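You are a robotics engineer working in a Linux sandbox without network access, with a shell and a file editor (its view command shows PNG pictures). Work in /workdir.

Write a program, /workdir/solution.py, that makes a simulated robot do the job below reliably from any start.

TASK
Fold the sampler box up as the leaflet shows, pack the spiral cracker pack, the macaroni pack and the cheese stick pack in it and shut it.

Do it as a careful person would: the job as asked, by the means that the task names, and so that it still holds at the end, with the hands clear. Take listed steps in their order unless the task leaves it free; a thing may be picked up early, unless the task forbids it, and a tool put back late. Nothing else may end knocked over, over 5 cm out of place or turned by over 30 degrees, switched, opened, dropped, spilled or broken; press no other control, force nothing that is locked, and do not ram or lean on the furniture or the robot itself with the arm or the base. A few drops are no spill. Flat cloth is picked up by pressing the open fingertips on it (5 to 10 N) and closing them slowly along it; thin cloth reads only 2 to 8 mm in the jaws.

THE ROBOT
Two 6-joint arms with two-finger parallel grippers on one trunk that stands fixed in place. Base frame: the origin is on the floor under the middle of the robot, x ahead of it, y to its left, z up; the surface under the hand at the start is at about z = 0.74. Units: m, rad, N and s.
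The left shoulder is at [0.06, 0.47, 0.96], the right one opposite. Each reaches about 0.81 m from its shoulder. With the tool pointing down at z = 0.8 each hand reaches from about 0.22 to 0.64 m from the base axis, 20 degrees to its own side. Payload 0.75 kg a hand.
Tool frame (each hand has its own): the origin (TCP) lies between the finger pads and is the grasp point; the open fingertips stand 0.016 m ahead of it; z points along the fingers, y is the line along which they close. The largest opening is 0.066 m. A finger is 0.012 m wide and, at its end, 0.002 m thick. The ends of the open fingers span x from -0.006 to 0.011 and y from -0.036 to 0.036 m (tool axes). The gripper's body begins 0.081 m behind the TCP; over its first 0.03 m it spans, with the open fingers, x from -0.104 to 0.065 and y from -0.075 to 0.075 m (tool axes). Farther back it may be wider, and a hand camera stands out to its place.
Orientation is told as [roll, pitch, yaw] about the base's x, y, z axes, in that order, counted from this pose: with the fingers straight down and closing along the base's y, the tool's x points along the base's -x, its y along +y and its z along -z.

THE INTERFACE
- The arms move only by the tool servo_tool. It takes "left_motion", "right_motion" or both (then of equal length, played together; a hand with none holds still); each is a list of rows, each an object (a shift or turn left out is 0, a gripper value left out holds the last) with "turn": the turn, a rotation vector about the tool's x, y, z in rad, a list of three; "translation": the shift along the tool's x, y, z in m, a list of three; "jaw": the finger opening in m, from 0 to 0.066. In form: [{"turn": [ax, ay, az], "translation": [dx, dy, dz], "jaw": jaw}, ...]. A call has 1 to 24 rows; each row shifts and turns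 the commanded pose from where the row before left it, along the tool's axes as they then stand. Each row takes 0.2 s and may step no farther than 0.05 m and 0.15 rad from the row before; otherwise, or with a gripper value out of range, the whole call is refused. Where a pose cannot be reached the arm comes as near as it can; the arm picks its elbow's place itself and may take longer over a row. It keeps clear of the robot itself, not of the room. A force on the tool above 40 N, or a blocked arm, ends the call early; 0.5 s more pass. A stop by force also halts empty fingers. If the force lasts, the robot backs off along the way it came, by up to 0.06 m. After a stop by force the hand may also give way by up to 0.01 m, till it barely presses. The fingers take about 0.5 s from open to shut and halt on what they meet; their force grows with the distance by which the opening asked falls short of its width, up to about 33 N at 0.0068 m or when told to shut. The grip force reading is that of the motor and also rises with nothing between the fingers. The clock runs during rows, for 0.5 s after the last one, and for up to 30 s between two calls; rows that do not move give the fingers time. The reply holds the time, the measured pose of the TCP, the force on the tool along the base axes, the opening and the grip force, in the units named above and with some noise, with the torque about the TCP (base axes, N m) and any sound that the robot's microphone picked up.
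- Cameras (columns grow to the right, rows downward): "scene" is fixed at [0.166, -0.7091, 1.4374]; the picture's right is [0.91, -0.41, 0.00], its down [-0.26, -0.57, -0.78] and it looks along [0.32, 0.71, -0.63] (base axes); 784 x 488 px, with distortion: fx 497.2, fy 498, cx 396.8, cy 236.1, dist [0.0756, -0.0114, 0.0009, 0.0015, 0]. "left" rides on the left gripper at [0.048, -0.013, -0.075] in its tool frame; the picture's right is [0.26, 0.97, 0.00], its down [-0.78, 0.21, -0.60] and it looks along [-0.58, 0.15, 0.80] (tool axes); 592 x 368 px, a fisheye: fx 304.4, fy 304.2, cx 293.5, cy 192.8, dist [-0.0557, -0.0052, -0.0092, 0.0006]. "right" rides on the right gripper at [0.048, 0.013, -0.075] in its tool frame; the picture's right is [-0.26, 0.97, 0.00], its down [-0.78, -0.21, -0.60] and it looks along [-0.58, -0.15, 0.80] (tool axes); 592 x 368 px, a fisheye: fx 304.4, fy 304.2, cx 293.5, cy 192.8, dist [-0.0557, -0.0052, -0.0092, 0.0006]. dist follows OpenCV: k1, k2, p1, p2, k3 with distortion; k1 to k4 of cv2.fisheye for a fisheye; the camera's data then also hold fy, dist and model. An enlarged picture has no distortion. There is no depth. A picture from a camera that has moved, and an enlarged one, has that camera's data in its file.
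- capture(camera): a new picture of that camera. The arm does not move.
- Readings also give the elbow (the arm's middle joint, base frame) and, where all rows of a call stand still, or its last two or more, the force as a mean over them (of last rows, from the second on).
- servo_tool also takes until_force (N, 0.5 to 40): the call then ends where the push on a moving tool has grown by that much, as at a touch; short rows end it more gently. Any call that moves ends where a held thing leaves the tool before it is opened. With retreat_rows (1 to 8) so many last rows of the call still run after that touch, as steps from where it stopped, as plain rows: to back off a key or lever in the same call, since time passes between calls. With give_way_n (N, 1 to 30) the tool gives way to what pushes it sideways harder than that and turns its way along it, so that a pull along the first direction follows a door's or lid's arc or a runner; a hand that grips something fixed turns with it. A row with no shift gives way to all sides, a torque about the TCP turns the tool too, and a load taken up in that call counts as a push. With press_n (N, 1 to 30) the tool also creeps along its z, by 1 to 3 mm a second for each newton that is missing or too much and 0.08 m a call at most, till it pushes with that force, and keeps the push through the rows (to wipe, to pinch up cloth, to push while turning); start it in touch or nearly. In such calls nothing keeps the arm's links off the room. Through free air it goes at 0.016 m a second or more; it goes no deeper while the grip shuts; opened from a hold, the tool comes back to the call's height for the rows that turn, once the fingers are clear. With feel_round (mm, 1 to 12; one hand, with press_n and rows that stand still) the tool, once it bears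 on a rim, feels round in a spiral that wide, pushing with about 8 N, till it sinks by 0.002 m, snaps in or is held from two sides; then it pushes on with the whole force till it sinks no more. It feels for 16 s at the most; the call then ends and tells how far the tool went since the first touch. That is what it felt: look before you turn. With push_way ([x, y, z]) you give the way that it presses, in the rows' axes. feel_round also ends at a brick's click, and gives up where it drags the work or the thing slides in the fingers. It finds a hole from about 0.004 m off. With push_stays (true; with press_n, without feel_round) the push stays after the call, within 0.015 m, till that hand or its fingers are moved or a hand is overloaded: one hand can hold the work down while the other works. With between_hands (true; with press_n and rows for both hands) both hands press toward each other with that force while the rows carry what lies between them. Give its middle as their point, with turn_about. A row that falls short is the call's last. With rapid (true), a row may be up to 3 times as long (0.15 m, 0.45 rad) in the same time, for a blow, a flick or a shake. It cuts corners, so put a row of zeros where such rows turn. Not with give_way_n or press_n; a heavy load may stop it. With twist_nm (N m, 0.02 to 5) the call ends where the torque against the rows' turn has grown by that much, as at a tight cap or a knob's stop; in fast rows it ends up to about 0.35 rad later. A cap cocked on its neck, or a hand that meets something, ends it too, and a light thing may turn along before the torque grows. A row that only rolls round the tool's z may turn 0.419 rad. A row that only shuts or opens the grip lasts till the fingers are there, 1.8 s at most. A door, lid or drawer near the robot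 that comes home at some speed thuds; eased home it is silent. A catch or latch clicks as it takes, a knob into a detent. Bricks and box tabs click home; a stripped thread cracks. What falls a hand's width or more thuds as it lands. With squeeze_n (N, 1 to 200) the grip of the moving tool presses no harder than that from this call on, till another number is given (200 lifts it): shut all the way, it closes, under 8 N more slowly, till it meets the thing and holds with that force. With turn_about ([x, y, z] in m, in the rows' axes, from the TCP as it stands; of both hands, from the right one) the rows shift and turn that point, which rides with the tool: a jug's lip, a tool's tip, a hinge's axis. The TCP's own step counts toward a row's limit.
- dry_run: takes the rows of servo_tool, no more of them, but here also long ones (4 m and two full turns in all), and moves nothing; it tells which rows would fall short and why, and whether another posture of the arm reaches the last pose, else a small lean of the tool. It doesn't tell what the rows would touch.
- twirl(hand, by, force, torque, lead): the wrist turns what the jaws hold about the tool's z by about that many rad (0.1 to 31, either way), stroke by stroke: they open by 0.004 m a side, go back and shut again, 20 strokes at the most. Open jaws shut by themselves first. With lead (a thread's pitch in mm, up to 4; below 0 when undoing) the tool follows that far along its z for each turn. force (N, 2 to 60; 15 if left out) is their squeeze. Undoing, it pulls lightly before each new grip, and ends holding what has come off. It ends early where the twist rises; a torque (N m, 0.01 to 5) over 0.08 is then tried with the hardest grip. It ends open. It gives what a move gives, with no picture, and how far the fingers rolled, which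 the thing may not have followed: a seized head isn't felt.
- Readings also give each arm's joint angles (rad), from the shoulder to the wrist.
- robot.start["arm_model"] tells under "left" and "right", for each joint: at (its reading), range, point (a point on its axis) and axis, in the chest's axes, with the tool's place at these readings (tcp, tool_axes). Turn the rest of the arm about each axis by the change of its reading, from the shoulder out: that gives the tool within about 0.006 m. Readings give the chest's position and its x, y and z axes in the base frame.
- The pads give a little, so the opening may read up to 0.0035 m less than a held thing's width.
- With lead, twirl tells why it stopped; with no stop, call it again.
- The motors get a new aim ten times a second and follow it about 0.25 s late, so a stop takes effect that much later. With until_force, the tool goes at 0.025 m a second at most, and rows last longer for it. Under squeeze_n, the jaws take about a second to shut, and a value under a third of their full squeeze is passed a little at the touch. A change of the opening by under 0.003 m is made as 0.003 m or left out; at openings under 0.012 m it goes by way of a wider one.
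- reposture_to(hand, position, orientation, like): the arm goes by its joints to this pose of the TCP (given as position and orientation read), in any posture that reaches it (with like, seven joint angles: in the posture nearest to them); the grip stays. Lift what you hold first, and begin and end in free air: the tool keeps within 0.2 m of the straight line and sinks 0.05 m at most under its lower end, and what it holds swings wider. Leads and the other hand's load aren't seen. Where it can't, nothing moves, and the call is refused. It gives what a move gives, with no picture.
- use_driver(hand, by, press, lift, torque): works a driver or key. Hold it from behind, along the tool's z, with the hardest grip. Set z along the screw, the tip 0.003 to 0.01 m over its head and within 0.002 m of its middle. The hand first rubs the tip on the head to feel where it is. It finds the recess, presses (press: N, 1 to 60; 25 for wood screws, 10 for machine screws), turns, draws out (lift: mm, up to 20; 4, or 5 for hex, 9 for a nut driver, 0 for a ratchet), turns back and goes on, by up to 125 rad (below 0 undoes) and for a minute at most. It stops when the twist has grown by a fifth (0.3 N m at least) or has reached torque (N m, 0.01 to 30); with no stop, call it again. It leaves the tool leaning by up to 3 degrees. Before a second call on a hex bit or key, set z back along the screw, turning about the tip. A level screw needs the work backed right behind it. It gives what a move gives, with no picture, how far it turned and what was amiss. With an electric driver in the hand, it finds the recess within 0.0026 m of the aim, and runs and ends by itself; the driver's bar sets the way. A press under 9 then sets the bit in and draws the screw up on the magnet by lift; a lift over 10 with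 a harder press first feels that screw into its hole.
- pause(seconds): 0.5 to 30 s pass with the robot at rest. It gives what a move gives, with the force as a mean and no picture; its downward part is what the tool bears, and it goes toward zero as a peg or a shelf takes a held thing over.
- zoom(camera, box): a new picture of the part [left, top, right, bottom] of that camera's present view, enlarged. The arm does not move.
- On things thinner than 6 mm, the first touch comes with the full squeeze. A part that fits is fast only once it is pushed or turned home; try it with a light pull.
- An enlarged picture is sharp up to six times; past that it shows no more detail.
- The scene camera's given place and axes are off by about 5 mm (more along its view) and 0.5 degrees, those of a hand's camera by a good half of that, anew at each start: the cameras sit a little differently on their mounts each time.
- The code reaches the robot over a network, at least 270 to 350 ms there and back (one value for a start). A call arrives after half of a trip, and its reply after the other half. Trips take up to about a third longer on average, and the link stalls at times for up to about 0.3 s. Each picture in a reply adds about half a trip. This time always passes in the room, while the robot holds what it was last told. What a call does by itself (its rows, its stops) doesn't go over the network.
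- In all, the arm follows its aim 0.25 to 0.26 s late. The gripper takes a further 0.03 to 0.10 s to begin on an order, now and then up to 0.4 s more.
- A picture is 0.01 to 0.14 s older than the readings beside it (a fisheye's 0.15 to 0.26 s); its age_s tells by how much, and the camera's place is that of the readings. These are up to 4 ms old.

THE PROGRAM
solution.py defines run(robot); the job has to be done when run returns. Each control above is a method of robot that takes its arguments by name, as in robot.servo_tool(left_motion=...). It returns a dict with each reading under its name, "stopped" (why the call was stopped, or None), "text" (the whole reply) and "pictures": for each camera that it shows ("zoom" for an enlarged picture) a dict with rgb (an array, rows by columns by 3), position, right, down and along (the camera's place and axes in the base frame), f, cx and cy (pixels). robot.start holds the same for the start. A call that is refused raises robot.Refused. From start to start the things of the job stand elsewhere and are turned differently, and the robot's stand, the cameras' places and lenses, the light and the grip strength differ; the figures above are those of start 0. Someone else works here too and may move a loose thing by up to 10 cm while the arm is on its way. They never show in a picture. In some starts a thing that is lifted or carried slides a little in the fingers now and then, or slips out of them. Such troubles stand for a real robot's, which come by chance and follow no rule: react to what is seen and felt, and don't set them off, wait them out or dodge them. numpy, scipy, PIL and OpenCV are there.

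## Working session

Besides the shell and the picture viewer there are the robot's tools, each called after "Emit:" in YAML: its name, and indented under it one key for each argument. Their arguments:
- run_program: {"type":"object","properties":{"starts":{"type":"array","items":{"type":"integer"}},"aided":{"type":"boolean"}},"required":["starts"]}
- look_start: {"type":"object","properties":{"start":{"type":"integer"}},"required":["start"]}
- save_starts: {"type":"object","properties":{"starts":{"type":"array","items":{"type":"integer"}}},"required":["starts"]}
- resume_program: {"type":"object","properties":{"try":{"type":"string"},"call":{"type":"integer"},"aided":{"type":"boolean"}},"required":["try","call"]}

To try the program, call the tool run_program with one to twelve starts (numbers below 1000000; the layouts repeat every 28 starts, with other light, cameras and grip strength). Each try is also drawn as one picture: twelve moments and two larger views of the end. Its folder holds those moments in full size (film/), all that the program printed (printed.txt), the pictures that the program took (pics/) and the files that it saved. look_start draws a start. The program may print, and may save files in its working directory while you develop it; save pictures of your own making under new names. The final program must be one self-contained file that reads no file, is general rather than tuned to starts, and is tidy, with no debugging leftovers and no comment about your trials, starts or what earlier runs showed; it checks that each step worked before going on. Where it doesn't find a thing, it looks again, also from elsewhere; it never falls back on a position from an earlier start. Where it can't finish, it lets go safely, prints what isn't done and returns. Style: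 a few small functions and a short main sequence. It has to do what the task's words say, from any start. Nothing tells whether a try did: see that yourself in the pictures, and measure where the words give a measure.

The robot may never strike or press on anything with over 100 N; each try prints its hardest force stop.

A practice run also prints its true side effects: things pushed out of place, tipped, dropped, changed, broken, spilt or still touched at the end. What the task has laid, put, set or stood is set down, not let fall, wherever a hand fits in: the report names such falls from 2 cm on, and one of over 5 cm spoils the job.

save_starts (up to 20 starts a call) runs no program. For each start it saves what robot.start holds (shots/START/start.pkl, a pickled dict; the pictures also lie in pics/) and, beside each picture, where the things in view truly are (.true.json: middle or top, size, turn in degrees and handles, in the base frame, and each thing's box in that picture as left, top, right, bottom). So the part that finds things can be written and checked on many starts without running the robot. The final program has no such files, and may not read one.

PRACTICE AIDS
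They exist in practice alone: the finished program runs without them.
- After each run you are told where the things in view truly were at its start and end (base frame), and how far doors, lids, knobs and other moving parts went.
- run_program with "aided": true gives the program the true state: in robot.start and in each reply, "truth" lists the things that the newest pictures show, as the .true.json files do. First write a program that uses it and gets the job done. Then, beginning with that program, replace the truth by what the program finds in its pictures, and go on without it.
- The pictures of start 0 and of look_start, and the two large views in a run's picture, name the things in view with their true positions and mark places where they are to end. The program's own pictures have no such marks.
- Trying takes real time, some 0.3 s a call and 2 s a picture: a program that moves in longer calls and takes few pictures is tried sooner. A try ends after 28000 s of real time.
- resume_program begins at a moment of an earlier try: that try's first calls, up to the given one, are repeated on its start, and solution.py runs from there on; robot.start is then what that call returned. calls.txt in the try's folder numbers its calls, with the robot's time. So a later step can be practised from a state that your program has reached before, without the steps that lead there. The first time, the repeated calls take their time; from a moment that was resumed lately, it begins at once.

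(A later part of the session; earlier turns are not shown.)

```bash
cd /workdir && wc -l src/*.py && cat src/1_model.py src/2_robot.py
```

```text
  195 src/1_model.py
  267 src/2_robot.py
  350 src/3_vision.py
  321 src/4_moves.py
  439 src/5_steps.py
 1572 total
"""Fold the sampler box up as its leaflet shows, pack the three snack packs in it and shut it.

Poses are 4x4 matrices in metres; a hand's pose is that of its fingertips.  Points on the box and jaw openings
are in millimetres and crease angles in degrees.  In the box's frame u runs across it, away from the robot,
v toward its front wall and z up.

Card springs back to about 0.6 of the angle it was held at, so every wall is bent well past upright.  The lid has
no catch: its flap is left springy and holds it shut from inside the front wall.
"""
from contextlib import suppress

import cv2
import numpy as np
from numpy import radians
from numpy.linalg import inv, norm
from scipy.spatial.distance import cdist
from scipy.spatial.transform import Rotation

TABLE = 0.74
TIP = 0.016
U, V, Z = np.eye(3)
DOWN = np.diag([-1.0, 1.0, -1.0])


class Trouble(Exception):
    """A step did not come out as it should."""


def require(condition, trouble):
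    if not condition:
        raise Trouble(trouble)


# ---------------------------------------------------------------------------------------------- geometry

def vec(*values):
    return np.array(values, float)


def unit(v):
    return v / norm(v)


def polar(degrees):
    return vec(np.cos(radians(degrees)), np.sin(radians(degrees)))


def rotation(turn):
    return cv2.Rodrigues(np.asarray(turn, float))[0]


def spin(degrees):
    return rotation(Z * radians(degrees))


def lean(u=0, v=0):
    """The fingers' direction when the wrist leans by these angles toward +u and +v."""
    return unit(vec(-np.tan(radians(u)), -np.tan(radians(v)), -1))


def axes(z, y):
    y = unit(y - z * (y @ z))
    return np.column_stack([np.cross(y, z), y, z])


def rigid(position, R=np.eye(3)):
    T = np.eye(4)
    T[:3, :3], T[:3, 3] = R, position
    return T


def about(point, turn):
    R = rotation(turn)
    return rigid(point - R @ point, R)


def apply(T, points):
    return np.asarray(points) @ T[:3, :3].T + T[:3, 3]


def gap(T, S):
    """The shift and turn that lead from pose S to pose T."""
    return np.r_[T[:3, 3] - S[:3, 3], Rotation.from_matrix(T[:3, :3] @ S[:3, :3].T).as_rotvec()]


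def nudge(T, step):
    return rigid(T[:3, 3] + step[:3], rotation(step[3:]) @ T[:3, :3])


def moved(T, z, along=vec(0, 0, 0)):
    """Pose T raised by z and shifted by along, in millimetres."""
    return rigid(T[:3, 3] + (along + z * Z) / 1000, T[:3, :3])


def lying(place, height=0.0):
    """The pose of a thing that lies on the table at place = (x, y, yaw in radians)."""
    return rigid(vec(place[0], place[1], TABLE + height), rotation(Z * place[2]))


def grid(*ranges):
    return np.stack(np.meshgrid(*ranges, indexing='ij'), -1).astype(float)


# ---------------------------------------------------------------------------------------------- the things

def mirrored(outline):
    return [(-u, v) for u, v in outline[::-1]]


def symmetric(half):
    return half + mirrored(half)


SIDE = [(86.5, -78.4), (138, -78.4), (138, 78.4), (86.5, 78.4)]
FRONT_EAR = [(89.5, 78.4), (136.1, 78.4), (136.1, 117.3), (126, 138), (89.5, 138)]
BACK_EAR = [(89.5, -137), (126, -137), (136.1, -117), (136.1, -78.4), (89.5, -78.4)]
WING = [(82.6, -279.3), (125.3, -262.8), (125.3, -186.3), (119, -173.3), (112, -161.2), (103, -149.8),
        (91, -140.6), (82.6, -139.5)]
INNER = [(83.3, 139.5), (80.4, 188.4), (64, 188.4), (63, 191.4), (31, 191.4), (30, 188.4)]
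PANELS = {  # parent, a point on the crease, the crease's axis, counter-clockwise outline on the flat blank
    'base': (None, (0, 0), (1, 0), symmetric([(86.5, -81.5), (86.5, 81.5)])),
    'far side': ('base', (86.5, 0), (0, -1), SIDE),
    'near side': ('base', (-86.5, 0), (0, 1), mirrored(SIDE)),
    'far front ear': ('far side', (0, 78.4), (1, 0), FRONT_EAR),
    'near front ear': ('near side', (0, 78.4), (1, 0), mirrored(FRONT_EAR)),
    'far back ear': ('far side', (0, -78.4), (-1, 0), BACK_EAR),
    'near back ear': ('near side', (0, -78.4), (-1, 0), mirrored(BACK_EAR)),
    'front wall': ('base', (0, 81.5), (1, 0), symmetric([(86.5, 81.5), (86.5, 132.5)])),
    'wall top': ('front wall', (0, 132.5), (1, 0), symmetric([(83.3, 132.5), (83.3, 139.5)])),
    'inner wall': ('wall top', (0, 139.5), (1, 0), symmetric(INNER)),
    'back wall': ('base', (0, -81.5), (-1, 0), symmetric([(86.5, -132.5), (86.5, -81.5)])),
    'lid': ('back wall', (0, -132.5), (-1, 0), symmetric([(82.6, -286), (82.6, -132.5)])),
    'far wing': ('lid', (82, 0), (0, -1), WING),
    'near wing': ('lid', (-82, 0), (0, 1), mirrored(WING)),
    'flap': ('lid', (0, -285.6), (-1, 0), symmetric([(65.5, -328.5), (77.4, -286)])),
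}
CREASES = list(PANELS)[1:]
OUTWARD = {'far': 1, 'near': -1}
WORK_Y = 0.034  # where both hands reach every crease
PACK_V = -9
LABELS = {  # each label's chroma less the table's, how far it may be off, and how bright it may be
    'spiral cracker pack': ((0.5, -0.12), 0.16, 0.6),
    'macaroni pack': ((1.15, -0.05), 0.42, 0.8),
    'cheese stick pack': ((0.3, -1.25), 0.5, 2.5),
}
PACK_POINTS = grid(np.linspace(-19, 19, 3), np.linspace(-52, 52, 7), [0, 28]).reshape(-1, 3) / 1000


def chain(name):
    """A panel and the panels that it hangs on."""
    return [name] + chain(PANELS[name][0]) if name else []


def folded(name, angles):
    """The transform that takes a panel's points from the flat blank to the folded box."""
    parent, point, axis, _ = PANELS[name]
    if parent is None:
        return np.eye(4)
    return folded(parent, angles) @ about(vec(*point, 1.5), vec(*axis, 0) * radians(angles.get(name, 0)))


def panel_point(name, angles, *point):
    return apply(folded(name, angles), vec(*point))


def rim(outline, spacing=5):
    """Points all round an outline with their outward normals, and which of them lie clear of its corners."""
    points, normals, clear = [], [], []
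    for a, b in zip(np.array(outline), np.roll(outline, -1, 0)):
        length, (tu, tv) = norm(b - a), unit(b - a)
        for d in np.linspace(0, length, int(length / spacing) + 1, endpoint=False):
            points.append((a[0] + tu * d, a[1] + tv * d, 0))
            normals.append((tv, -tu, 0))
            clear.append(3 < d < length - 3)
    return np.array(points), np.array(normals), np.array(clear)


RIMS = {name: rim(panel[3]) for name, panel in PANELS.items()}


def panel_pose(place, angles, name):
    """The transform from a panel's points on the flat blank (mm) to the room (m)."""
    return lying(place) @ np.diag([0.001, 0.001, 0.001, 1]) @ folded(name, angles)


def box_points(place, angles):
    """Points spread over all panels."""
    spread = []
    for name, (points, _, _) in RIMS.items():
        middle = points.mean(0)
        rings = [middle + (points[::every] - middle) * size for size, every in ((1, 2), (0.7, 4), (0.35, 8))]
        spread.append(apply(panel_pose(place, angles, name), np.vstack(rings) + 3 * Z))
    return np.vstack(spread)


# ---------------------------------------------------------------------------------------------- the robot

STIFFNESS = vec(90, 165, 185, 60, 135, 28)
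STICTION = vec(4.2, 10.8, 8.7, 4, 3, 5) / 1000
JOINTS = [0, 1, 3, 4, 5, 6]
HAND_BODY = [((-22, -75, -125), (22, 75, -91)), ((20, -30, -112), (66, 30, -80)),
             ((-108, -25, -160), (0, 25, -107)), ((-32, -30, -230), (32, 30, -125))]
HELD_PACK = ((-60, -22, -20), (60, 22, 22))
BLOCK_POINTS = grid([0, 0.5, 1], np.linspace(0, 1, 5), [0, 1]).reshape(-1, 3)


class Arm:
    """One arm: its kinematics, corrected by calibration, and its moves."""

    def __init__(self, rig, name, start):
        model, chest = start['arm_model'][name], np.array(start['chest position'])
        self.rig, self.name, self.side = rig, name, 1 if name == 'left' else -1
        self.zero = np.array(model['at'])[JOINTS]
        self.limits = (np.array(model['range'])[JOINTS] + (0.05, -0.05)).T
        self.limits[0, 2] = 0.3  # the elbow stays bent
        self.points = np.array(model['point'])[JOINTS] + chest
        self.axes = np.array([unit(np.array(model['axis'][j])) for j in JOINTS])
        self.tool = rigid(model['tcp'] + chest, Rotation.from_matrix(np.transpose(model['tool_axes'])).as_matrix())
        self.errors = np.zeros(18)  # joint offsets, the pose of the arm's foot, the pose of its camera
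        self.holds, self.loaded = None, False
        self.read(start)
        self.restart()

    @property
    def other(self):
        return self.rig.right if self.side > 0 else self.rig.left

    def read(self, reply):
        value = lambda key: reply[f'{self.name}_{key}']
        self.q = np.array(value('joint angles'))[JOINTS]
        self.reading = rigid(value('position'), Rotation.from_euler('xyz', value('orientation')).as_matrix() @ DOWN)
        self.force = np.array(reply.get(f'{self.name}_mean force', value('ft_force')))
        self.width, self.grip = 1000 * value('gripper_width'), value('grasp_force')

    def restart(self):
        """Take the present readings as the commanded state."""
        self.command, self.sent, self.aim = self.reading, self.q, self.q
        self.push, self.bias, self.heading = np.zeros(3), np.zeros(6), np.zeros(6)

    def forward(self, q, errors=None):
        """The TCP's pose and the joints' axes and points: as read, or with errors as they truly are."""
        R, t, joint_axes, joint_points = np.eye(3), np.zeros(3), [], []
        if errors is not None:
            q, R = q + errors[:6], rotation(errors[9:12])
            t = self.points[1] - R @ self.points[1] + errors[6:9]
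        for axis, point, angle in zip(self.axes, self.points, q - self.zero):
            joint_axes.append(R @ axis)
            joint_points.append(R @ point + t)
            turn = rotation(axis * angle)
            t, R = t + R @ (point - turn @ point), R @ turn
        return rigid(t, R) @ self.tool, np.array(joint_axes), np.array(joint_points)

    def tip(self, q=None):
        return self.forward(self.q if q is None else q, self.errors)[0] @ rigid(TIP * Z)

    def inverse(self, T, q, weight=0.2):
        """Joint angles near q for the fingertip pose T, and the shift and turn by which they miss it."""
        weights = np.repeat([1, weight], 3)
        for _ in range(40):
            S, joint_axes, joint_points = self.forward(q, self.errors)
            tip = apply(S, TIP * Z)
            miss = np.r_[T[:3, 3] - tip, cv2.Rodrigues(T[:3, :3] @ S[:3, :3].T)[0].ravel()]
            J = (np.c_[np.cross(joint_axes, tip - joint_points), joint_axes] * weights).T
            solve = lambda J: np.linalg.solve(J.T @ J + 2e-5 * np.eye(6), J.T @ (miss * weights))
            step = solve(J)
            step = solve(J * ~((q <= self.limits[0]) & (step < 0) | (q >= self.limits[1]) & (step > 0)))
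            if np.abs(step).max() < 2e-4:
                break
            q = np.clip(q + step * min(1, 0.4 / np.abs(step).max()), *self.limits)
        return q, miss

    def posture(self, T):
        """Joint angles for T with the wrist unflipped, or None."""
        if norm(apply(T, -0.2 * Z) - self.points[1]) < 0.66:
            for roll in (0, -2, 2):
                q, miss = self.inverse(T, vec(0.7, 0.6, 1.4, 0, 0.9, roll))
                if norm(miss) < 0.003 and q[4] > 0:
                    return q
        return None

    def at_ease(self, T, room=0.012, jaw=66, things=None):
        """Joint angles for T if it lies well within reach and has that much room, or None."""
        q = self.posture(T)
        if q is None or q[2] < 0.45 or q[4] < 0.3 or abs(q[3]) > 1.5 or abs(q[5]) > 2.8:
            return None
        return q if self.clearance(q, jaw, things) > room else None

    def blocks(self, jaw):
        """Low and high corners of blocks that enclose the hand, in the fingertips' frame."""
        blocks = HAND_BODY + [HELD_PACK] * self.loaded
        for depth in (10, 30, 50, 70, 90):
            x, y = min(5 + 0.27 * depth, 25), jaw / 2 + min(2 + 0.4 * depth, 26)
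            blocks.append(((-x, -y, -depth), (x, y, min(0, 20 - depth))))
        return np.array(blocks) / 1000

    def body(self, q, jaw):
        """Points on the hand, points along the forearm, and a function for the hand's distance from points."""
        T, _, joints = self.forward(q, self.errors)
        T = T @ rigid(TIP * Z)
        low, high = self.blocks(jaw).transpose(1, 0, 2)

        def distance(points):
            local = apply(inv(T), points)[:, None]
            return norm(np.maximum(0, np.maximum(low - local, local - high)), axis=2).min()

        hand = apply(T, (low[:, None] + BLOCK_POINTS * (high - low)[:, None]).reshape(-1, 3))
        return hand, np.linspace(joints[2], joints[4], 8), distance

    def clearance(self, q, jaw=66, things=None):
        """The arm's distance from the room, the robot's stand, the other arm and, if given, the table and things."""
        hand, forearm, distance = self.body(q, jaw)
        other_hand, other_forearm, other_distance = self.other.body(self.other.q, self.other.width)
        gaps = [self.rig.room(hand).min(), self.rig.room(forearm).min() - 0.04,
                np.maximum(hand[:, 0] - 0.185, hand[:, 2] - 0.84).min(),
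                distance(other_hand) - 0.008, other_distance(hand) - 0.008,
                distance(other_forearm) - 0.043, other_distance(forearm) - 0.043,
                norm(forearm[:, None] - other_forearm, axis=2).min() - 0.078]
        if things is not None:
            gaps += [distance(things), hand[:, 2].min() - TABLE - 0.02]
        return min(gaps)

    def between(self, start, end):
        """Joint rows from start to end, each short enough for one row of servo_tool."""
        count = 1
        while True:
            rows = np.linspace(start, end, count + 1)
            poses = [self.forward(q)[0] for q in rows]
            steps = np.array([gap(a, b) for a, b in zip(poses, poses[1:])])
            excess = max(norm(steps[:, :3], axis=1).max() / 0.032, norm(steps[:, 3:], axis=1).max() / 0.115,
                         np.abs(end - start).max() / count / 0.2)
            if excess <= 1:
                return list(rows[1:])
            count = max(count + 1, int(count * excess))

    def plan(self, way, step=28):
        """Joint rows along straight lines through way points: a pose, (pose, jaw) or (pose, jaw, force).

        The force, a vector or a number for straight down, is made by aiming the soft joints beyond the pose.
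        """
        q, S, push, rows = self.aim, self.tip(self.aim), self.push, []
        for point in way:
            T, jaw, force = (point, None, 0) if isinstance(point, np.ndarray) else (*point, 0)[:3]
            force, leg = -force * Z if np.isscalar(force) else force, gap(T, S)
            count = int(np.ceil(max(1, norm(leg[:3]) * 1000 / step, norm(leg[3:]) / 0.11, norm(force - push) / 10)))
            for share in np.arange(1, count + 1) / count:
                pose = nudge(S, leg * share)
                q, miss = self.inverse(pose, q, 0.04)
                require(norm(miss[3:]) < 0.15, f'a pose is out of the {self.name} arm\'s reach')
                _, joint_axes, joint_points = self.forward(q, self.errors)
                torques = np.cross(joint_axes, pose[:3, 3] - joint_points) @ (push + (force - push) * share)
                rows.append((q + self.bias + torques / STIFFNESS, jaw))
            S, push = T, force
        self.aim, self.push = q, push
        return rows

    def row(self, q, jaw):
        """The servo_tool row to q, overshot by each joint's friction."""
        self.heading = np.clip(self.heading + (q - self.sent) / 0.002, -1, 1)
        T = self.forward(q + STICTION * self.heading)[0]
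        step = gap(inv(self.command) @ T, np.eye(4))
        step /= max(1, norm(step[:3]) / 0.049, norm(step[3:]) / 0.148)
        self.command, self.sent = self.command @ nudge(np.eye(4), step), q
        row = {'translation': step[:3].tolist(), 'turn': step[3:].tolist()}
        return row if jaw is None else {**row, 'jaw': float(jaw) / 1000}

    def go(self, way, step=28, **options):
        self.rig.play({self: self.plan(way, step)}, **options)

    def travel(self, T, jaw=None):
        """Move through free air to T, by that one of a few routes which keeps best clear of everything."""
        end, things, up, routes = self.posture(T), self.rig.things(), vec(0, -0.35, 0.2, 0, 0.15, 0), []
        require(end is not None, f'a pose is out of the {self.name} arm\'s reach')
        for via in ([], [(self.aim + end) / 2 + 0.6 * up], *([self.aim + k * up, end + k * up] for k in (0.6, 1.3, 2))):
            corners = [self.aim, *via, end]
            rows = sum((self.between(a, b) for a, b in zip(corners, corners[1:])), [])
            risk = sum(max(0, 0.02 - self.clearance(q, max(self.width, jaw or 0), things)) ** 2 for q in rows[:-1])
            routes.append((risk + 2e-6 * len(rows), rows))
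            if risk < 1e-5:
                break
        rows = min(routes, key=lambda route: route[0])[1]
        self.aim, self.push = end, np.zeros(3)
        self.rig.play({self: [(q + self.bias, jaw) for q in rows + rows[-1:]]})

    def settle(self, within=1.2):
        """Correct the command till the readings agree with the aim."""
        for _ in range(3):
            miss = gap(self.tip(self.aim), self.tip())
            if norm(miss[:3]) * 1000 < within and norm(miss[3:]) < 0.015:
                break
            change = 0.8 * np.clip(self.aim - self.q, -0.04, 0.04)
            self.bias = self.bias + change
            self.rig.play({self: [(self.sent + change, None)]})


class Rig:
    """The robot and what it knows of the table, the box and the packs."""

    def __init__(self, robot):
        self.robot, self.clicks = robot, 0
        self.left, self.right = self.arms = [Arm(self, name, robot.start) for name in ('left', 'right')]
        self.colours = {}  # the table's colour in each camera
        self.edge = self.ends = self.leaflet = None  # the table's near edge and ends; the leaflet's foot and ends
        self.place, self.angles, self.doubts = None, dict.fromkeys(CREASES, 0.0), dict.fromkeys(CREASES, 0.0)
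        self.packs = {}

    @property
    def box(self):
        return lying(self.place)

    def pose(self, point, z, y, jaw=0):
        """The hand pose in the box's frame that has the finger on the +y side at point."""
        R = axes(z, y)
        return self.box @ rigid((vec(*point) - R[:, 1] * jaw / 2) / 1000, R)

    def expect(self, angles, doubt=40):
        """Note the angles at which creases should now come to rest, and by how much they may be off."""
        self.angles.update(angles)
        self.doubts.update(dict.fromkeys(angles, doubt))

    def things(self):
        return np.vstack([box_points(self.place, self.angles)] + [apply(T, PACK_POINTS) for T in self.packs.values()])

    def room(self, points):
        """How far points lie from the leaflet and from the wall behind the table."""
        x, y, z = points.T
        foot, right, left = self.leaflet
        sheet = np.maximum(foot - 0.005 + 0.25 * np.minimum(z - TABLE, 0.35) - x, np.maximum(y - left, right - y))
        return np.minimum(sheet, self.edge + 0.435 - x)

    def take(self, reply):
        self.clicks += reply['text'].count('click')
        for arm in self.arms:
            arm.read(reply)
        return reply

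    def pause(self, seconds):
        self.take(self.robot.pause(seconds=seconds))

    def play(self, plans, **options):
        """Send each arm's joint rows, together."""
        rows = {}
        for arm, plan in plans.items():
            starts = [arm.sent] + [q for q, _ in plan]
            rows[arm] = [(p, jaw) for start, (q, jaw) in zip(starts, plan) for p in arm.between(start, q)]
        count = max(map(len, rows.values()))
        rows = {arm: plan + plan[-1:] * (count - len(plan)) for arm, plan in rows.items()}
        for first in range(0, count, 24):
            motion = {f'{arm.name}_motion': [arm.row(*r) for r in plan[first:first + 24]] for arm, plan in rows.items()}
            reply = self.take(self.robot.servo_tool(**motion, **options))
            stopped = reply['stopped']
            if stopped and 'left the tool' in stopped:
                done = first + int(stopped.split('row ')[1].split()[0]) - 1
                rest = {arm: rows[arm][done:] if arm in rows else [(arm.sent, None)] for arm in self.arms}
                for arm in self.arms:
                    arm.command, arm.sent = arm.reading, arm.q
                return self.play(rest, **options)
            if stopped or 'short' in reply['text']:
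                for arm in self.arms if stopped else rows:
                    arm.restart()
                raise Trouble(stopped or 'an arm fell short of its pose')
```

```bash
cd /workdir && cat src/3_vision.py
```

```text
# ---------------------------------------------------------------------------------------------- pictures

CARD = vec(0.27, -0.17)  # the card's chroma less the table's
WHITE = vec(0.1, 0.08)
ERROR_SPREAD = np.repeat([0.06, 0.004, 0.01, 0.003, 0.002, 0.005], [6, 3, 2, 1, 3, 3])


def chroma(rgb):
    """Log red and blue over green, which shading leaves unchanged."""
    rgb = rgb.astype(np.float32) + 1
    return np.log(rgb[..., [0, 2]] / rgb[..., 1:2])


def table_colour(rgb):
    """The table's chroma and brightness, from a picture that shows both table and card."""
    rgb = cv2.blur(rgb, (5, 5))
    rgb = rgb[(rgb[..., 1] > 70) & (rgb.max(2) < 245)]
    tints = chroma(rgb)
    counts, reds, blues = np.histogram2d(*tints.T, bins=100, range=[[-0.4, 0.6], [-0.8, 0.2]])
    counts = cv2.GaussianBlur(counts, (0, 0), 1.5)
    pairs = counts[:-27, 17:] * np.sqrt(counts[27:, :-17])
    i, j = np.unravel_index(pairs.argmax(), pairs.shape)
    distance = norm(tints - vec(reds[i], blues[j + 17]) - 0.005, axis=1)
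    return np.median(np.c_[tints, rgb[:, 1]][distance < max(0.04, distance.min() + 0.01)], 0)


def sample(image, pixels):
    flat = pixels.reshape(-1, 2).astype(np.float32)
    rows = np.resize(flat, (len(flat) // 1000 + 1, 1000, 2))
    return cv2.remap(image, rows, None, cv2.INTER_LINEAR).ravel()[:len(flat)].reshape(pixels.shape[:-1])


class View:
    """A new picture from an arm's camera or, with no arm, from the scene camera."""

    def __init__(self, rig, arm=None):
        name = arm.name if arm else 'scene'
        self.lens = rig.robot.capture(camera=name)['pictures'][name]
        self.arm, self.rgb = arm, self.lens['rgb']
        self.given = rigid(self.lens['position'], np.transpose([self.lens[k] for k in ('right', 'down', 'along')]))
        if arm:
            self.q, self.mount = arm.q, inv(arm.reading) @ self.given
        self.pose = self.camera(arm.errors if arm else np.zeros(6))
        self.paint(rig.colours[name] if name in rig.colours else table_colour(self.rgb))

    def camera(self, errors):
        if self.arm is None:
            return nudge(self.given, errors)
        return self.arm.forward(self.q, errors)[0] @ nudge(self.mount, errors[12:])

    def paint(self, colour):
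        """Work out where the picture shows card, table and other lit things."""
        smooth, green = cv2.blur(self.rgb, (3, 3)), self.rgb[..., 1].astype(np.float32)
        tint, share = chroma(smooth) - colour[:2], CARD / (CARD @ CARD)
        along, across = tint @ share, np.abs(tint @ unit(vec(-CARD[1], CARD[0])))
        self.colour, self.tint, self.bright = colour, tint, smooth[..., 1] / colour[2]
        self.card = ((np.abs(along - 1.15) < 0.5) & (across < 0.1) & (self.bright > 0.25)).astype(np.float32)
        self.table = ((np.abs(along) < 0.3) & (across < 0.08) & (self.bright > 0.35)).astype(np.float32)
        self.green = cv2.GaussianBlur(green, (0, 0), 0.7)
        self.brown = cv2.GaussianBlur(((chroma(self.rgb) - colour[:2]) @ share * green).astype(np.float32), (0, 0), 0.7)

    def project(self, points, pose=None):
        pose, k = self.pose if pose is None else pose, self.lens['dist']
        x, y, z = np.moveaxis(apply(inv(pose), points), -1, 0)
        r = np.hypot(x, y) + 1e-12
        if self.lens['model'] == 'fisheye':
            angle = np.minimum(np.arctan2(r, z), 1.4)
            scale = angle * np.polyval([k[3], k[2], k[1], k[0], 1], angle ** 2) / r
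            x, y = x * scale, y * scale
        else:
            x, y = x / np.maximum(z, r / 2), y / np.maximum(z, r / 2)
            r2 = x * x + y * y
            scale = np.polyval([k[4], k[1], k[0], 1], r2)
            x, y = (x * scale + 2 * k[2] * x * y + k[3] * (r2 + 2 * x * x),
                    y * scale + 2 * k[3] * x * y + k[2] * (r2 + 2 * y * y))
        return np.stack([self.lens['f'] * x + self.lens['cx'], self.lens['fy'] * y + self.lens['cy']], -1)

    def millimetre(self, points):
        """How many pixels a millimetre takes up at each of these points."""
        return self.lens['f'] * 0.001 / norm(points - self.pose[:3, 3], axis=1, keepdims=True)

    def at(self, image, points):
        return sample(image, self.project(points))

    def shadow(self, place, angles, names):
        """Where the picture would show these panels."""
        mask = np.zeros(self.green.shape, np.uint8)
        for name in names:
            for face in (0, 3):
                pixels = self.project(apply(panel_pose(place, angles, name), RIMS[name][0] + face * Z))
                cv2.fillPoly(mask, [np.round(pixels * 16).astype(np.int32)], 1, shift=4)
        return mask.astype(np.float32)

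    def contour(self, place, angles, names):
        """Those points of these panels' rims that have no card behind them, with their tangents and panels."""
        behind, points, tangents, owners = self.shadow(place, angles, PANELS), [], [], []
        for name in names:
            T, (flat, normals, clear) = panel_pose(place, angles, name), RIMS[name]
            eye = apply(inv(T), self.pose[:3, 3])
            cut_shows = ((eye - flat) * normals).sum(1, keepdims=True) > 0
            P = apply(T, flat + Z * (1.5 + np.sign(eye[2] - 1.5) * (1.5 - 2 * cut_shows)))
            N = normals @ T[:3, :3].T * 1000
            along = np.cross(T[:3, 2] * 1000, N)
            pixels, outward, _ = self.edge_frames(P, along, N)
            free = sum(sample(behind, pixels + outward * (2 + self.millimetre(P) * d)) for d in (3, 6)) == 0
            keep = clear & free & ((pixels > 12) & (pixels + 12 < self.green.shape[::-1])).all(1)
            points += list(P[keep])
            tangents += list(np.c_[along, N][keep])
            owners += [name] * keep.sum()
        return np.reshape(points, (-1, 3)), np.reshape(tangents, (-1, 6)), np.array(owners)

    def edge_frames(self, points, tangents, normals):
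        """Edge points in the picture, with unit vectors across (outward) and along the edge."""
        pixels = self.project(points)
        along = self.project(points + tangents * 1e-3) - pixels
        along /= norm(along, axis=1)[:, None] + 1e-9
        across = along[:, ::-1] * (1, -1)
        outward = self.project(points + normals * 1e-3) - pixels
        return pixels, across * np.sign((across * outward).sum(1))[:, None], along

    def edges(self, points, directions, reach):
        """Where card ends near each point: the pixels, their outward normals, and which were found."""
        pixels, outward, along = self.edge_frames(points, directions[:, :3], directions[:, 3:])
        offsets = np.arange(-reach - 8, reach + 8.1, 0.5)
        lines = pixels[:, None] + outward[:, None] * offsets[:, None]
        brown = sum(sample(self.brown, lines + along[:, None] * k) for k in (-1, 0, 1)) / 3
        green = sample(self.green, lines)
        share, i = brown / np.maximum(green, 30), np.arange(16, len(offsets) - 16)
        card = (np.abs(share[:, i - 6] - 1.05) < 0.4) & (np.abs(share[:, i - 12] - 1.05) < 0.4) & (green[:, i - 8] > 35)
        table = (share[:, i + 12] < 0.45) & (np.maximum(green[:, i + 12], green[:, i + 16]) > 0.62 * green[:, i - 8])
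        drop = brown[:, i - 2] - brown[:, i + 2]
        score = drop * (card & table) * (1 - 0.3 * np.abs(offsets[i]) / reach)
        n, best = np.arange(len(points)), np.clip(score.argmax(1), 1, len(i) - 2)
        before, peak, after = (drop[n, best + k] for k in (-1, 0, 1))
        offset = offsets[i][best] + 0.5 * np.clip((before - after) / (2 * (before - 2 * peak + after) - 1e-6), -1, 1)
        return pixels + outward * offset[:, None], outward, score[n, best] > 0.2 * green[n, i[best] - 8] + 1


def jacobian(function, x, step=1e-5):
    value = function(x)
    return value, np.column_stack([(function(x + e * step) - value) / step for e in np.eye(len(x))])


def robust_fit(misses, x, prior, reach, noise):
    """Least squares with outliers: the parameters, the data's information on them, and the misses that are left."""
    for turn in range(5):
        miss, J = jacobian(misses, x)
        scale = max(0.4, reach * 0.7 ** turn)
        weight = 1 / (max(scale, noise) * (1 + (miss / scale) ** 2)) ** 2
        information = J.T @ (J * weight[:, None])
        x = x - np.linalg.solve(information + np.diag(prior ** -2), J.T @ (weight * miss) + x / prior ** 2)
    return x, information, misses(x)


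def best_run(scores):
    """The sum, start and end of the stretch of scores that has the greatest sum."""
    total = np.r_[0, np.cumsum(scores)]
    end = np.argmax(total - np.minimum.accumulate(total))
    start = np.argmin(total[:end + 1])
    return total[end] - total[start], start, end - 1


def measure_table(rig, views):
    """Find the table's near edge and its ends, and the foot of the leaflet that stands on it."""
    xs, ys = np.arange(0.1, 0.95, 0.002), np.arange(-0.8, 0.8, 0.004)
    cells = grid(xs, ys, [TABLE])[:, :, 0]
    table = sum(view.at(view.table, cells) for view in views)
    near = np.convolve(np.minimum(table.sum(1), 40) - 20, np.ones(220), 'valid').argmax()
    top = np.minimum(1, table + sum(view.at(view.card, cells) for view in views))
    _, right, left = best_run(top[near:near + 220].mean(0) - 0.3)
    rig.edge, rig.ends = xs[near], (ys[right], ys[left])
    _, right, left, foot = max(best_run(top[i - 4] - top[i + 4] - 0.4) + (i,) for i in range(near + 150, near + 200))
    rig.leaflet = xs[foot], ys[right], ys[left]


def rough_place(rig, views):
    """The place at which the box best covers the card that the views show."""
    size, reach = 0.004, 100
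    cells = grid(np.arange(-0.1, 0.95, size), np.arange(-0.8, 0.8, size), [TABLE + 0.003])[:, :, 0]
    votes = sum(view.at(view.card - view.table, cells) for view in views)
    eye = views[0].pose[:3, 3]
    best = []
    for yaw in radians(np.arange(-54, 46, 3)):
        place = vec(*(eye if rig.place is None else rig.place)[:2], yaw)
        shape = np.full((2 * reach + 1, 2 * reach + 1), -1, np.float32)
        for name in PANELS:
            rays = apply(panel_pose(place, rig.angles, name), RIMS[name][0]) - eye
            outline = (eye + rays * (TABLE - eye[2]) / rays[:, 2:])[:, :2] - place[:2]
            cv2.fillPoly(shape, [np.round((outline[:, ::-1] / size + reach) * 16).astype(np.int32)], 1, shift=4)
        match = cv2.filter2D(votes, -1, shape, borderType=cv2.BORDER_CONSTANT)
        best.append((match.max(), *cells.reshape(-1, 3)[match.argmax(), :2], yaw))
    return vec(*max(best)[1:])


def fit_camera(rig, view, reaches, spread=(0.02, 0.1)):
    """The camera's pose in the flat blank's frame, as its outline gives it, and that pose's weight; or None."""
    for reach in reaches:
        points, directions, _ = view.contour(rig.place, rig.angles, PANELS)
        if len(points) < 25:
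            return None
        pixels, outward, found = view.edges(points, directions, reach)
        if found.sum() < 25:
            return None
        misses = lambda x: ((view.project(points, nudge(view.pose, x)) - pixels) * outward).sum(1)[found]
        step, information, left = robust_fit(misses, np.zeros(6), np.repeat(spread, 3), reach / 5, 0.4)
        view.pose = nudge(view.pose, step)
    if (np.abs(left) < 0.8).sum() < max(25, 0.6 * len(left)):
        return None
    R = np.kron(np.eye(2), rig.box[:3, :3])
    scatter = inv(information / 3 + np.diag(np.repeat(spread, 3) ** -2) / 100) + np.diag(np.repeat([2e-4, 1e-3], 3) ** 2)
    return inv(rig.box) @ view.pose, R.T @ inv(scatter) @ R


def adjust(rig, fits):
    """Find the arms' errors and the blank's place that best explain the fitted camera poses; return the misfits."""
    slots = {rig.left: np.arange(18), rig.right: np.arange(18, 36), None: np.arange(36, 42)}
    prior = np.diag(np.r_[ERROR_SPREAD, ERROR_SPREAD, [0.007] * 6, [1e3] * 3] ** -2)
    x, misfits = np.r_[rig.left.errors, rig.right.errors, np.zeros(6), rig.place], {}
    for turn in range(6):
        H, gradient = prior.copy(), prior @ x
        for view, (pose, weight) in fits.items():
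            used = np.r_[slots[view.arm], 42:45]
            miss, J = jacobian(lambda y: gap(inv(lying(y[-3:])) @ view.camera(y[:-3]), pose), x[used], 1e-6)
            misfits[view] = miss @ weight @ miss
            weight = weight / (1 + misfits[view] / (20 * 10 ** max(0, 3 - turn)))
            H[np.ix_(used, used)] += J.T @ weight @ J
            gradient[used] += J.T @ weight @ miss
        x = x - np.linalg.solve(H, gradient)
    rig.left.errors, rig.right.errors, rig.place = x[:18], x[18:36], x[42:]
    for view in fits:
        view.pose = view.camera(x[slots[view.arm]])
    return misfits


def search_angles(views, place, angles, doubts):
    """The crease angles, within their doubts, at which the box best covers the card that the views show."""
    found = dict(angles)
    for name in [name for name in CREASES if doubts[name] > 5] * 2:
        moving = [panel for panel in PANELS if name in chain(panel)]
        still = set(PANELS).difference(moving)
        votes = [(view.card - view.table) * (1 - view.shadow(place, found, still)) for view in views]

        def score(angle):
            shadows = [view.shadow(place, {**found, name: angle}, moving) for view in views]
            return sum(map(np.vdot, votes, shadows)) - 3 * abs(angle - angles[name])

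        tried = np.arange(-48 if 'ear' in name else 0, 115, 3)
        found[name] = max(tried[np.abs(tried - angles[name]) < 3 * doubts[name]], key=score)
    return found


def fit_outline(views, place, angles, names, prior):
    """Fit the place and the creases to the rims of these panels.

    Returns both, the doubts that remain on them, and the number of rim points that lie on edges.
    """
    x = np.zeros(len(prior))
    for reach in (12, 6, 3, 3):
        edges, start = [], x
        for view in views:
            points, directions, owners = view.contour(place, angles, names)
            if len(points):
                size = view.millimetre(points)
                pixels, outward, found = view.edges(points, directions, round(reach * np.median(size)) + 1)
                motions = point_motions(place, angles, points[found], owners[found])
                edges.append((view, points[found], motions, pixels[found], (outward / size)[found]))
        if sum(len(edge[1]) for edge in edges) < 15:
            return place, angles, prior, 0

        def misses(x):
            return np.concatenate([((view.project(points + motions @ (x - start)) - pixels) * outward).sum(1)
                                   for view, points, motions, pixels, outward in edges])

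        x, information, left = robust_fit(misses, start, prior, reach * SCALE, TRUST)
        place = place + (x - start)[:3]
        angles = {name: angles[name] + turn for name, turn in zip(CREASES, (x - start)[3:])}
    doubts = np.sqrt(np.diag(inv(information + np.diag(prior ** -2))))
    return place, angles, doubts, (np.abs(left) < 1).sum()


TRUST, SCALE = 0.8, 0.7


def fit_box(rig, views, spread):
    """Update the box's place, known to about spread, and its creases.

    Returns the doubt that remains on the place, or None if the views do not show the box there.
    """
    prior = np.r_[spread, spread, 6 * spread, np.clip([rig.doubts[name] for name in CREASES], 1, 6)]
    sure = [name for name in PANELS if all(rig.doubts.get(crease, 0) <= 5 for crease in chain(name))]
    place = fit_outline(views, rig.place, rig.angles, sure, prior)[0]
    angles = search_angles(views, place, rig.angles, rig.doubts)
    place, angles, doubts, matches = fit_outline(views, place, angles, PANELS, prior)
    inside = [cv2.erode(view.shadow(place, angles, PANELS), np.ones((9, 9))) for view in views]
    table, card = (sum(np.vdot(mask, getattr(view, kind)) for mask, view in zip(inside, views)) for kind in ('table', 'card'))
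    DEBUG[:] = matches, table, card, doubts
    if matches < 20 or table > 0.04 * card:
        return None
    rig.place = place
    for name, doubt in zip(CREASES, doubts[3:]):
        if rig.doubts[name]:
            rig.angles[name], rig.doubts[name] = angles[name], max(doubt, 1.5)
    return max(doubts[:3] * (1, 1, 0.15))


DEBUG = []


def point_motions(place, angles, points, owners):
    """How points on the panels move with the box's x, y and yaw and with each crease's angle."""
    motions = [np.tile(U, (len(points), 1)), np.tile(V, (len(points), 1)), np.cross(Z, points - lying(place)[:3, 3])]
    for name in CREASES:
        (_, point, axis, _), T = PANELS[name], panel_pose(place, angles, name)
        turned = np.cross(T[:3, :3] @ vec(*axis, 0) * 1000, points - apply(T, vec(*point, 1.5))) * radians(1)
        motions.append(turned * np.array([name in chain(owner) for owner in owners])[:, None])
    return np.stack(motions, -1)


def label_templates(size):
    """Templates, in cells of that many millimetres, for a label's band, its white patch and its surroundings."""
    u, v = np.meshgrid(np.arange(-18, 19, size), np.arange(-51, 52, size), indexing='ij')
    band, patch = np.abs(v) < 24, (np.abs(u) < 16.5) & (np.abs(v - 12.5) < 8.5)
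    near = np.abs(v) < 33
    share = lambda mask: mask.astype(np.float32) / mask.sum()
    return share(band & ~patch) - share(patch | near & ~band) / 2, share(patch) - share(near & ~patch) / 2, share(~band)


def fit_pack(rig, view, name):
    """The pose of a pack, by the label on its top, or None if the view does not show it."""
    colour, slack, brightest = LABELS[name]
    band = (norm(view.tint - colour, axis=2) < slack) & (0.12 < view.bright) & (view.bright < brightest)
    patch = (norm(view.tint - WHITE, axis=2) < 0.15) & (view.bright > 0.8)
    masks = np.float32([band, patch, (norm(view.tint, axis=2) > 0.8) & ~band])
    eye = view.pose[:3, 3]
    place = (*eye[:2], 0)
    for size, reach, turns in ((3, 300, np.arange(0, 360, 10)), (1, 60, np.arange(-9, 10, 1.5))):
        cells, best = grid(*[np.arange(-reach, reach + 1, size) / 1000] * 2, [0])[:, :, 0], []
        for yaw in place[2] + radians(turns):
            points = apply(lying((*place[:2], yaw), 0.028), cells)
            pixels = view.project(points)
            coloured, white, foreign = (cv2.filter2D(sample(mask, pixels), -1, template, borderType=0).clip(0)
                                        for mask, template in zip(masks, label_templates(size)))
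            steep = norm(points - eye, axis=2) < 1.6 * (eye[2] - TABLE - 0.028)
            score = (np.sqrt(coloured * white) - 3 * foreign) * steep * (np.abs(points[..., 0] - rig.edge - 0.22) < 0.22)
            best.append((score.max(), *points.reshape(-1, 3)[score.argmax(), :2], yaw))
        score, *place = max(best)
    DEBUG[:] = score, lying(place)
    return lying(place) if score > 0.56 else None
```

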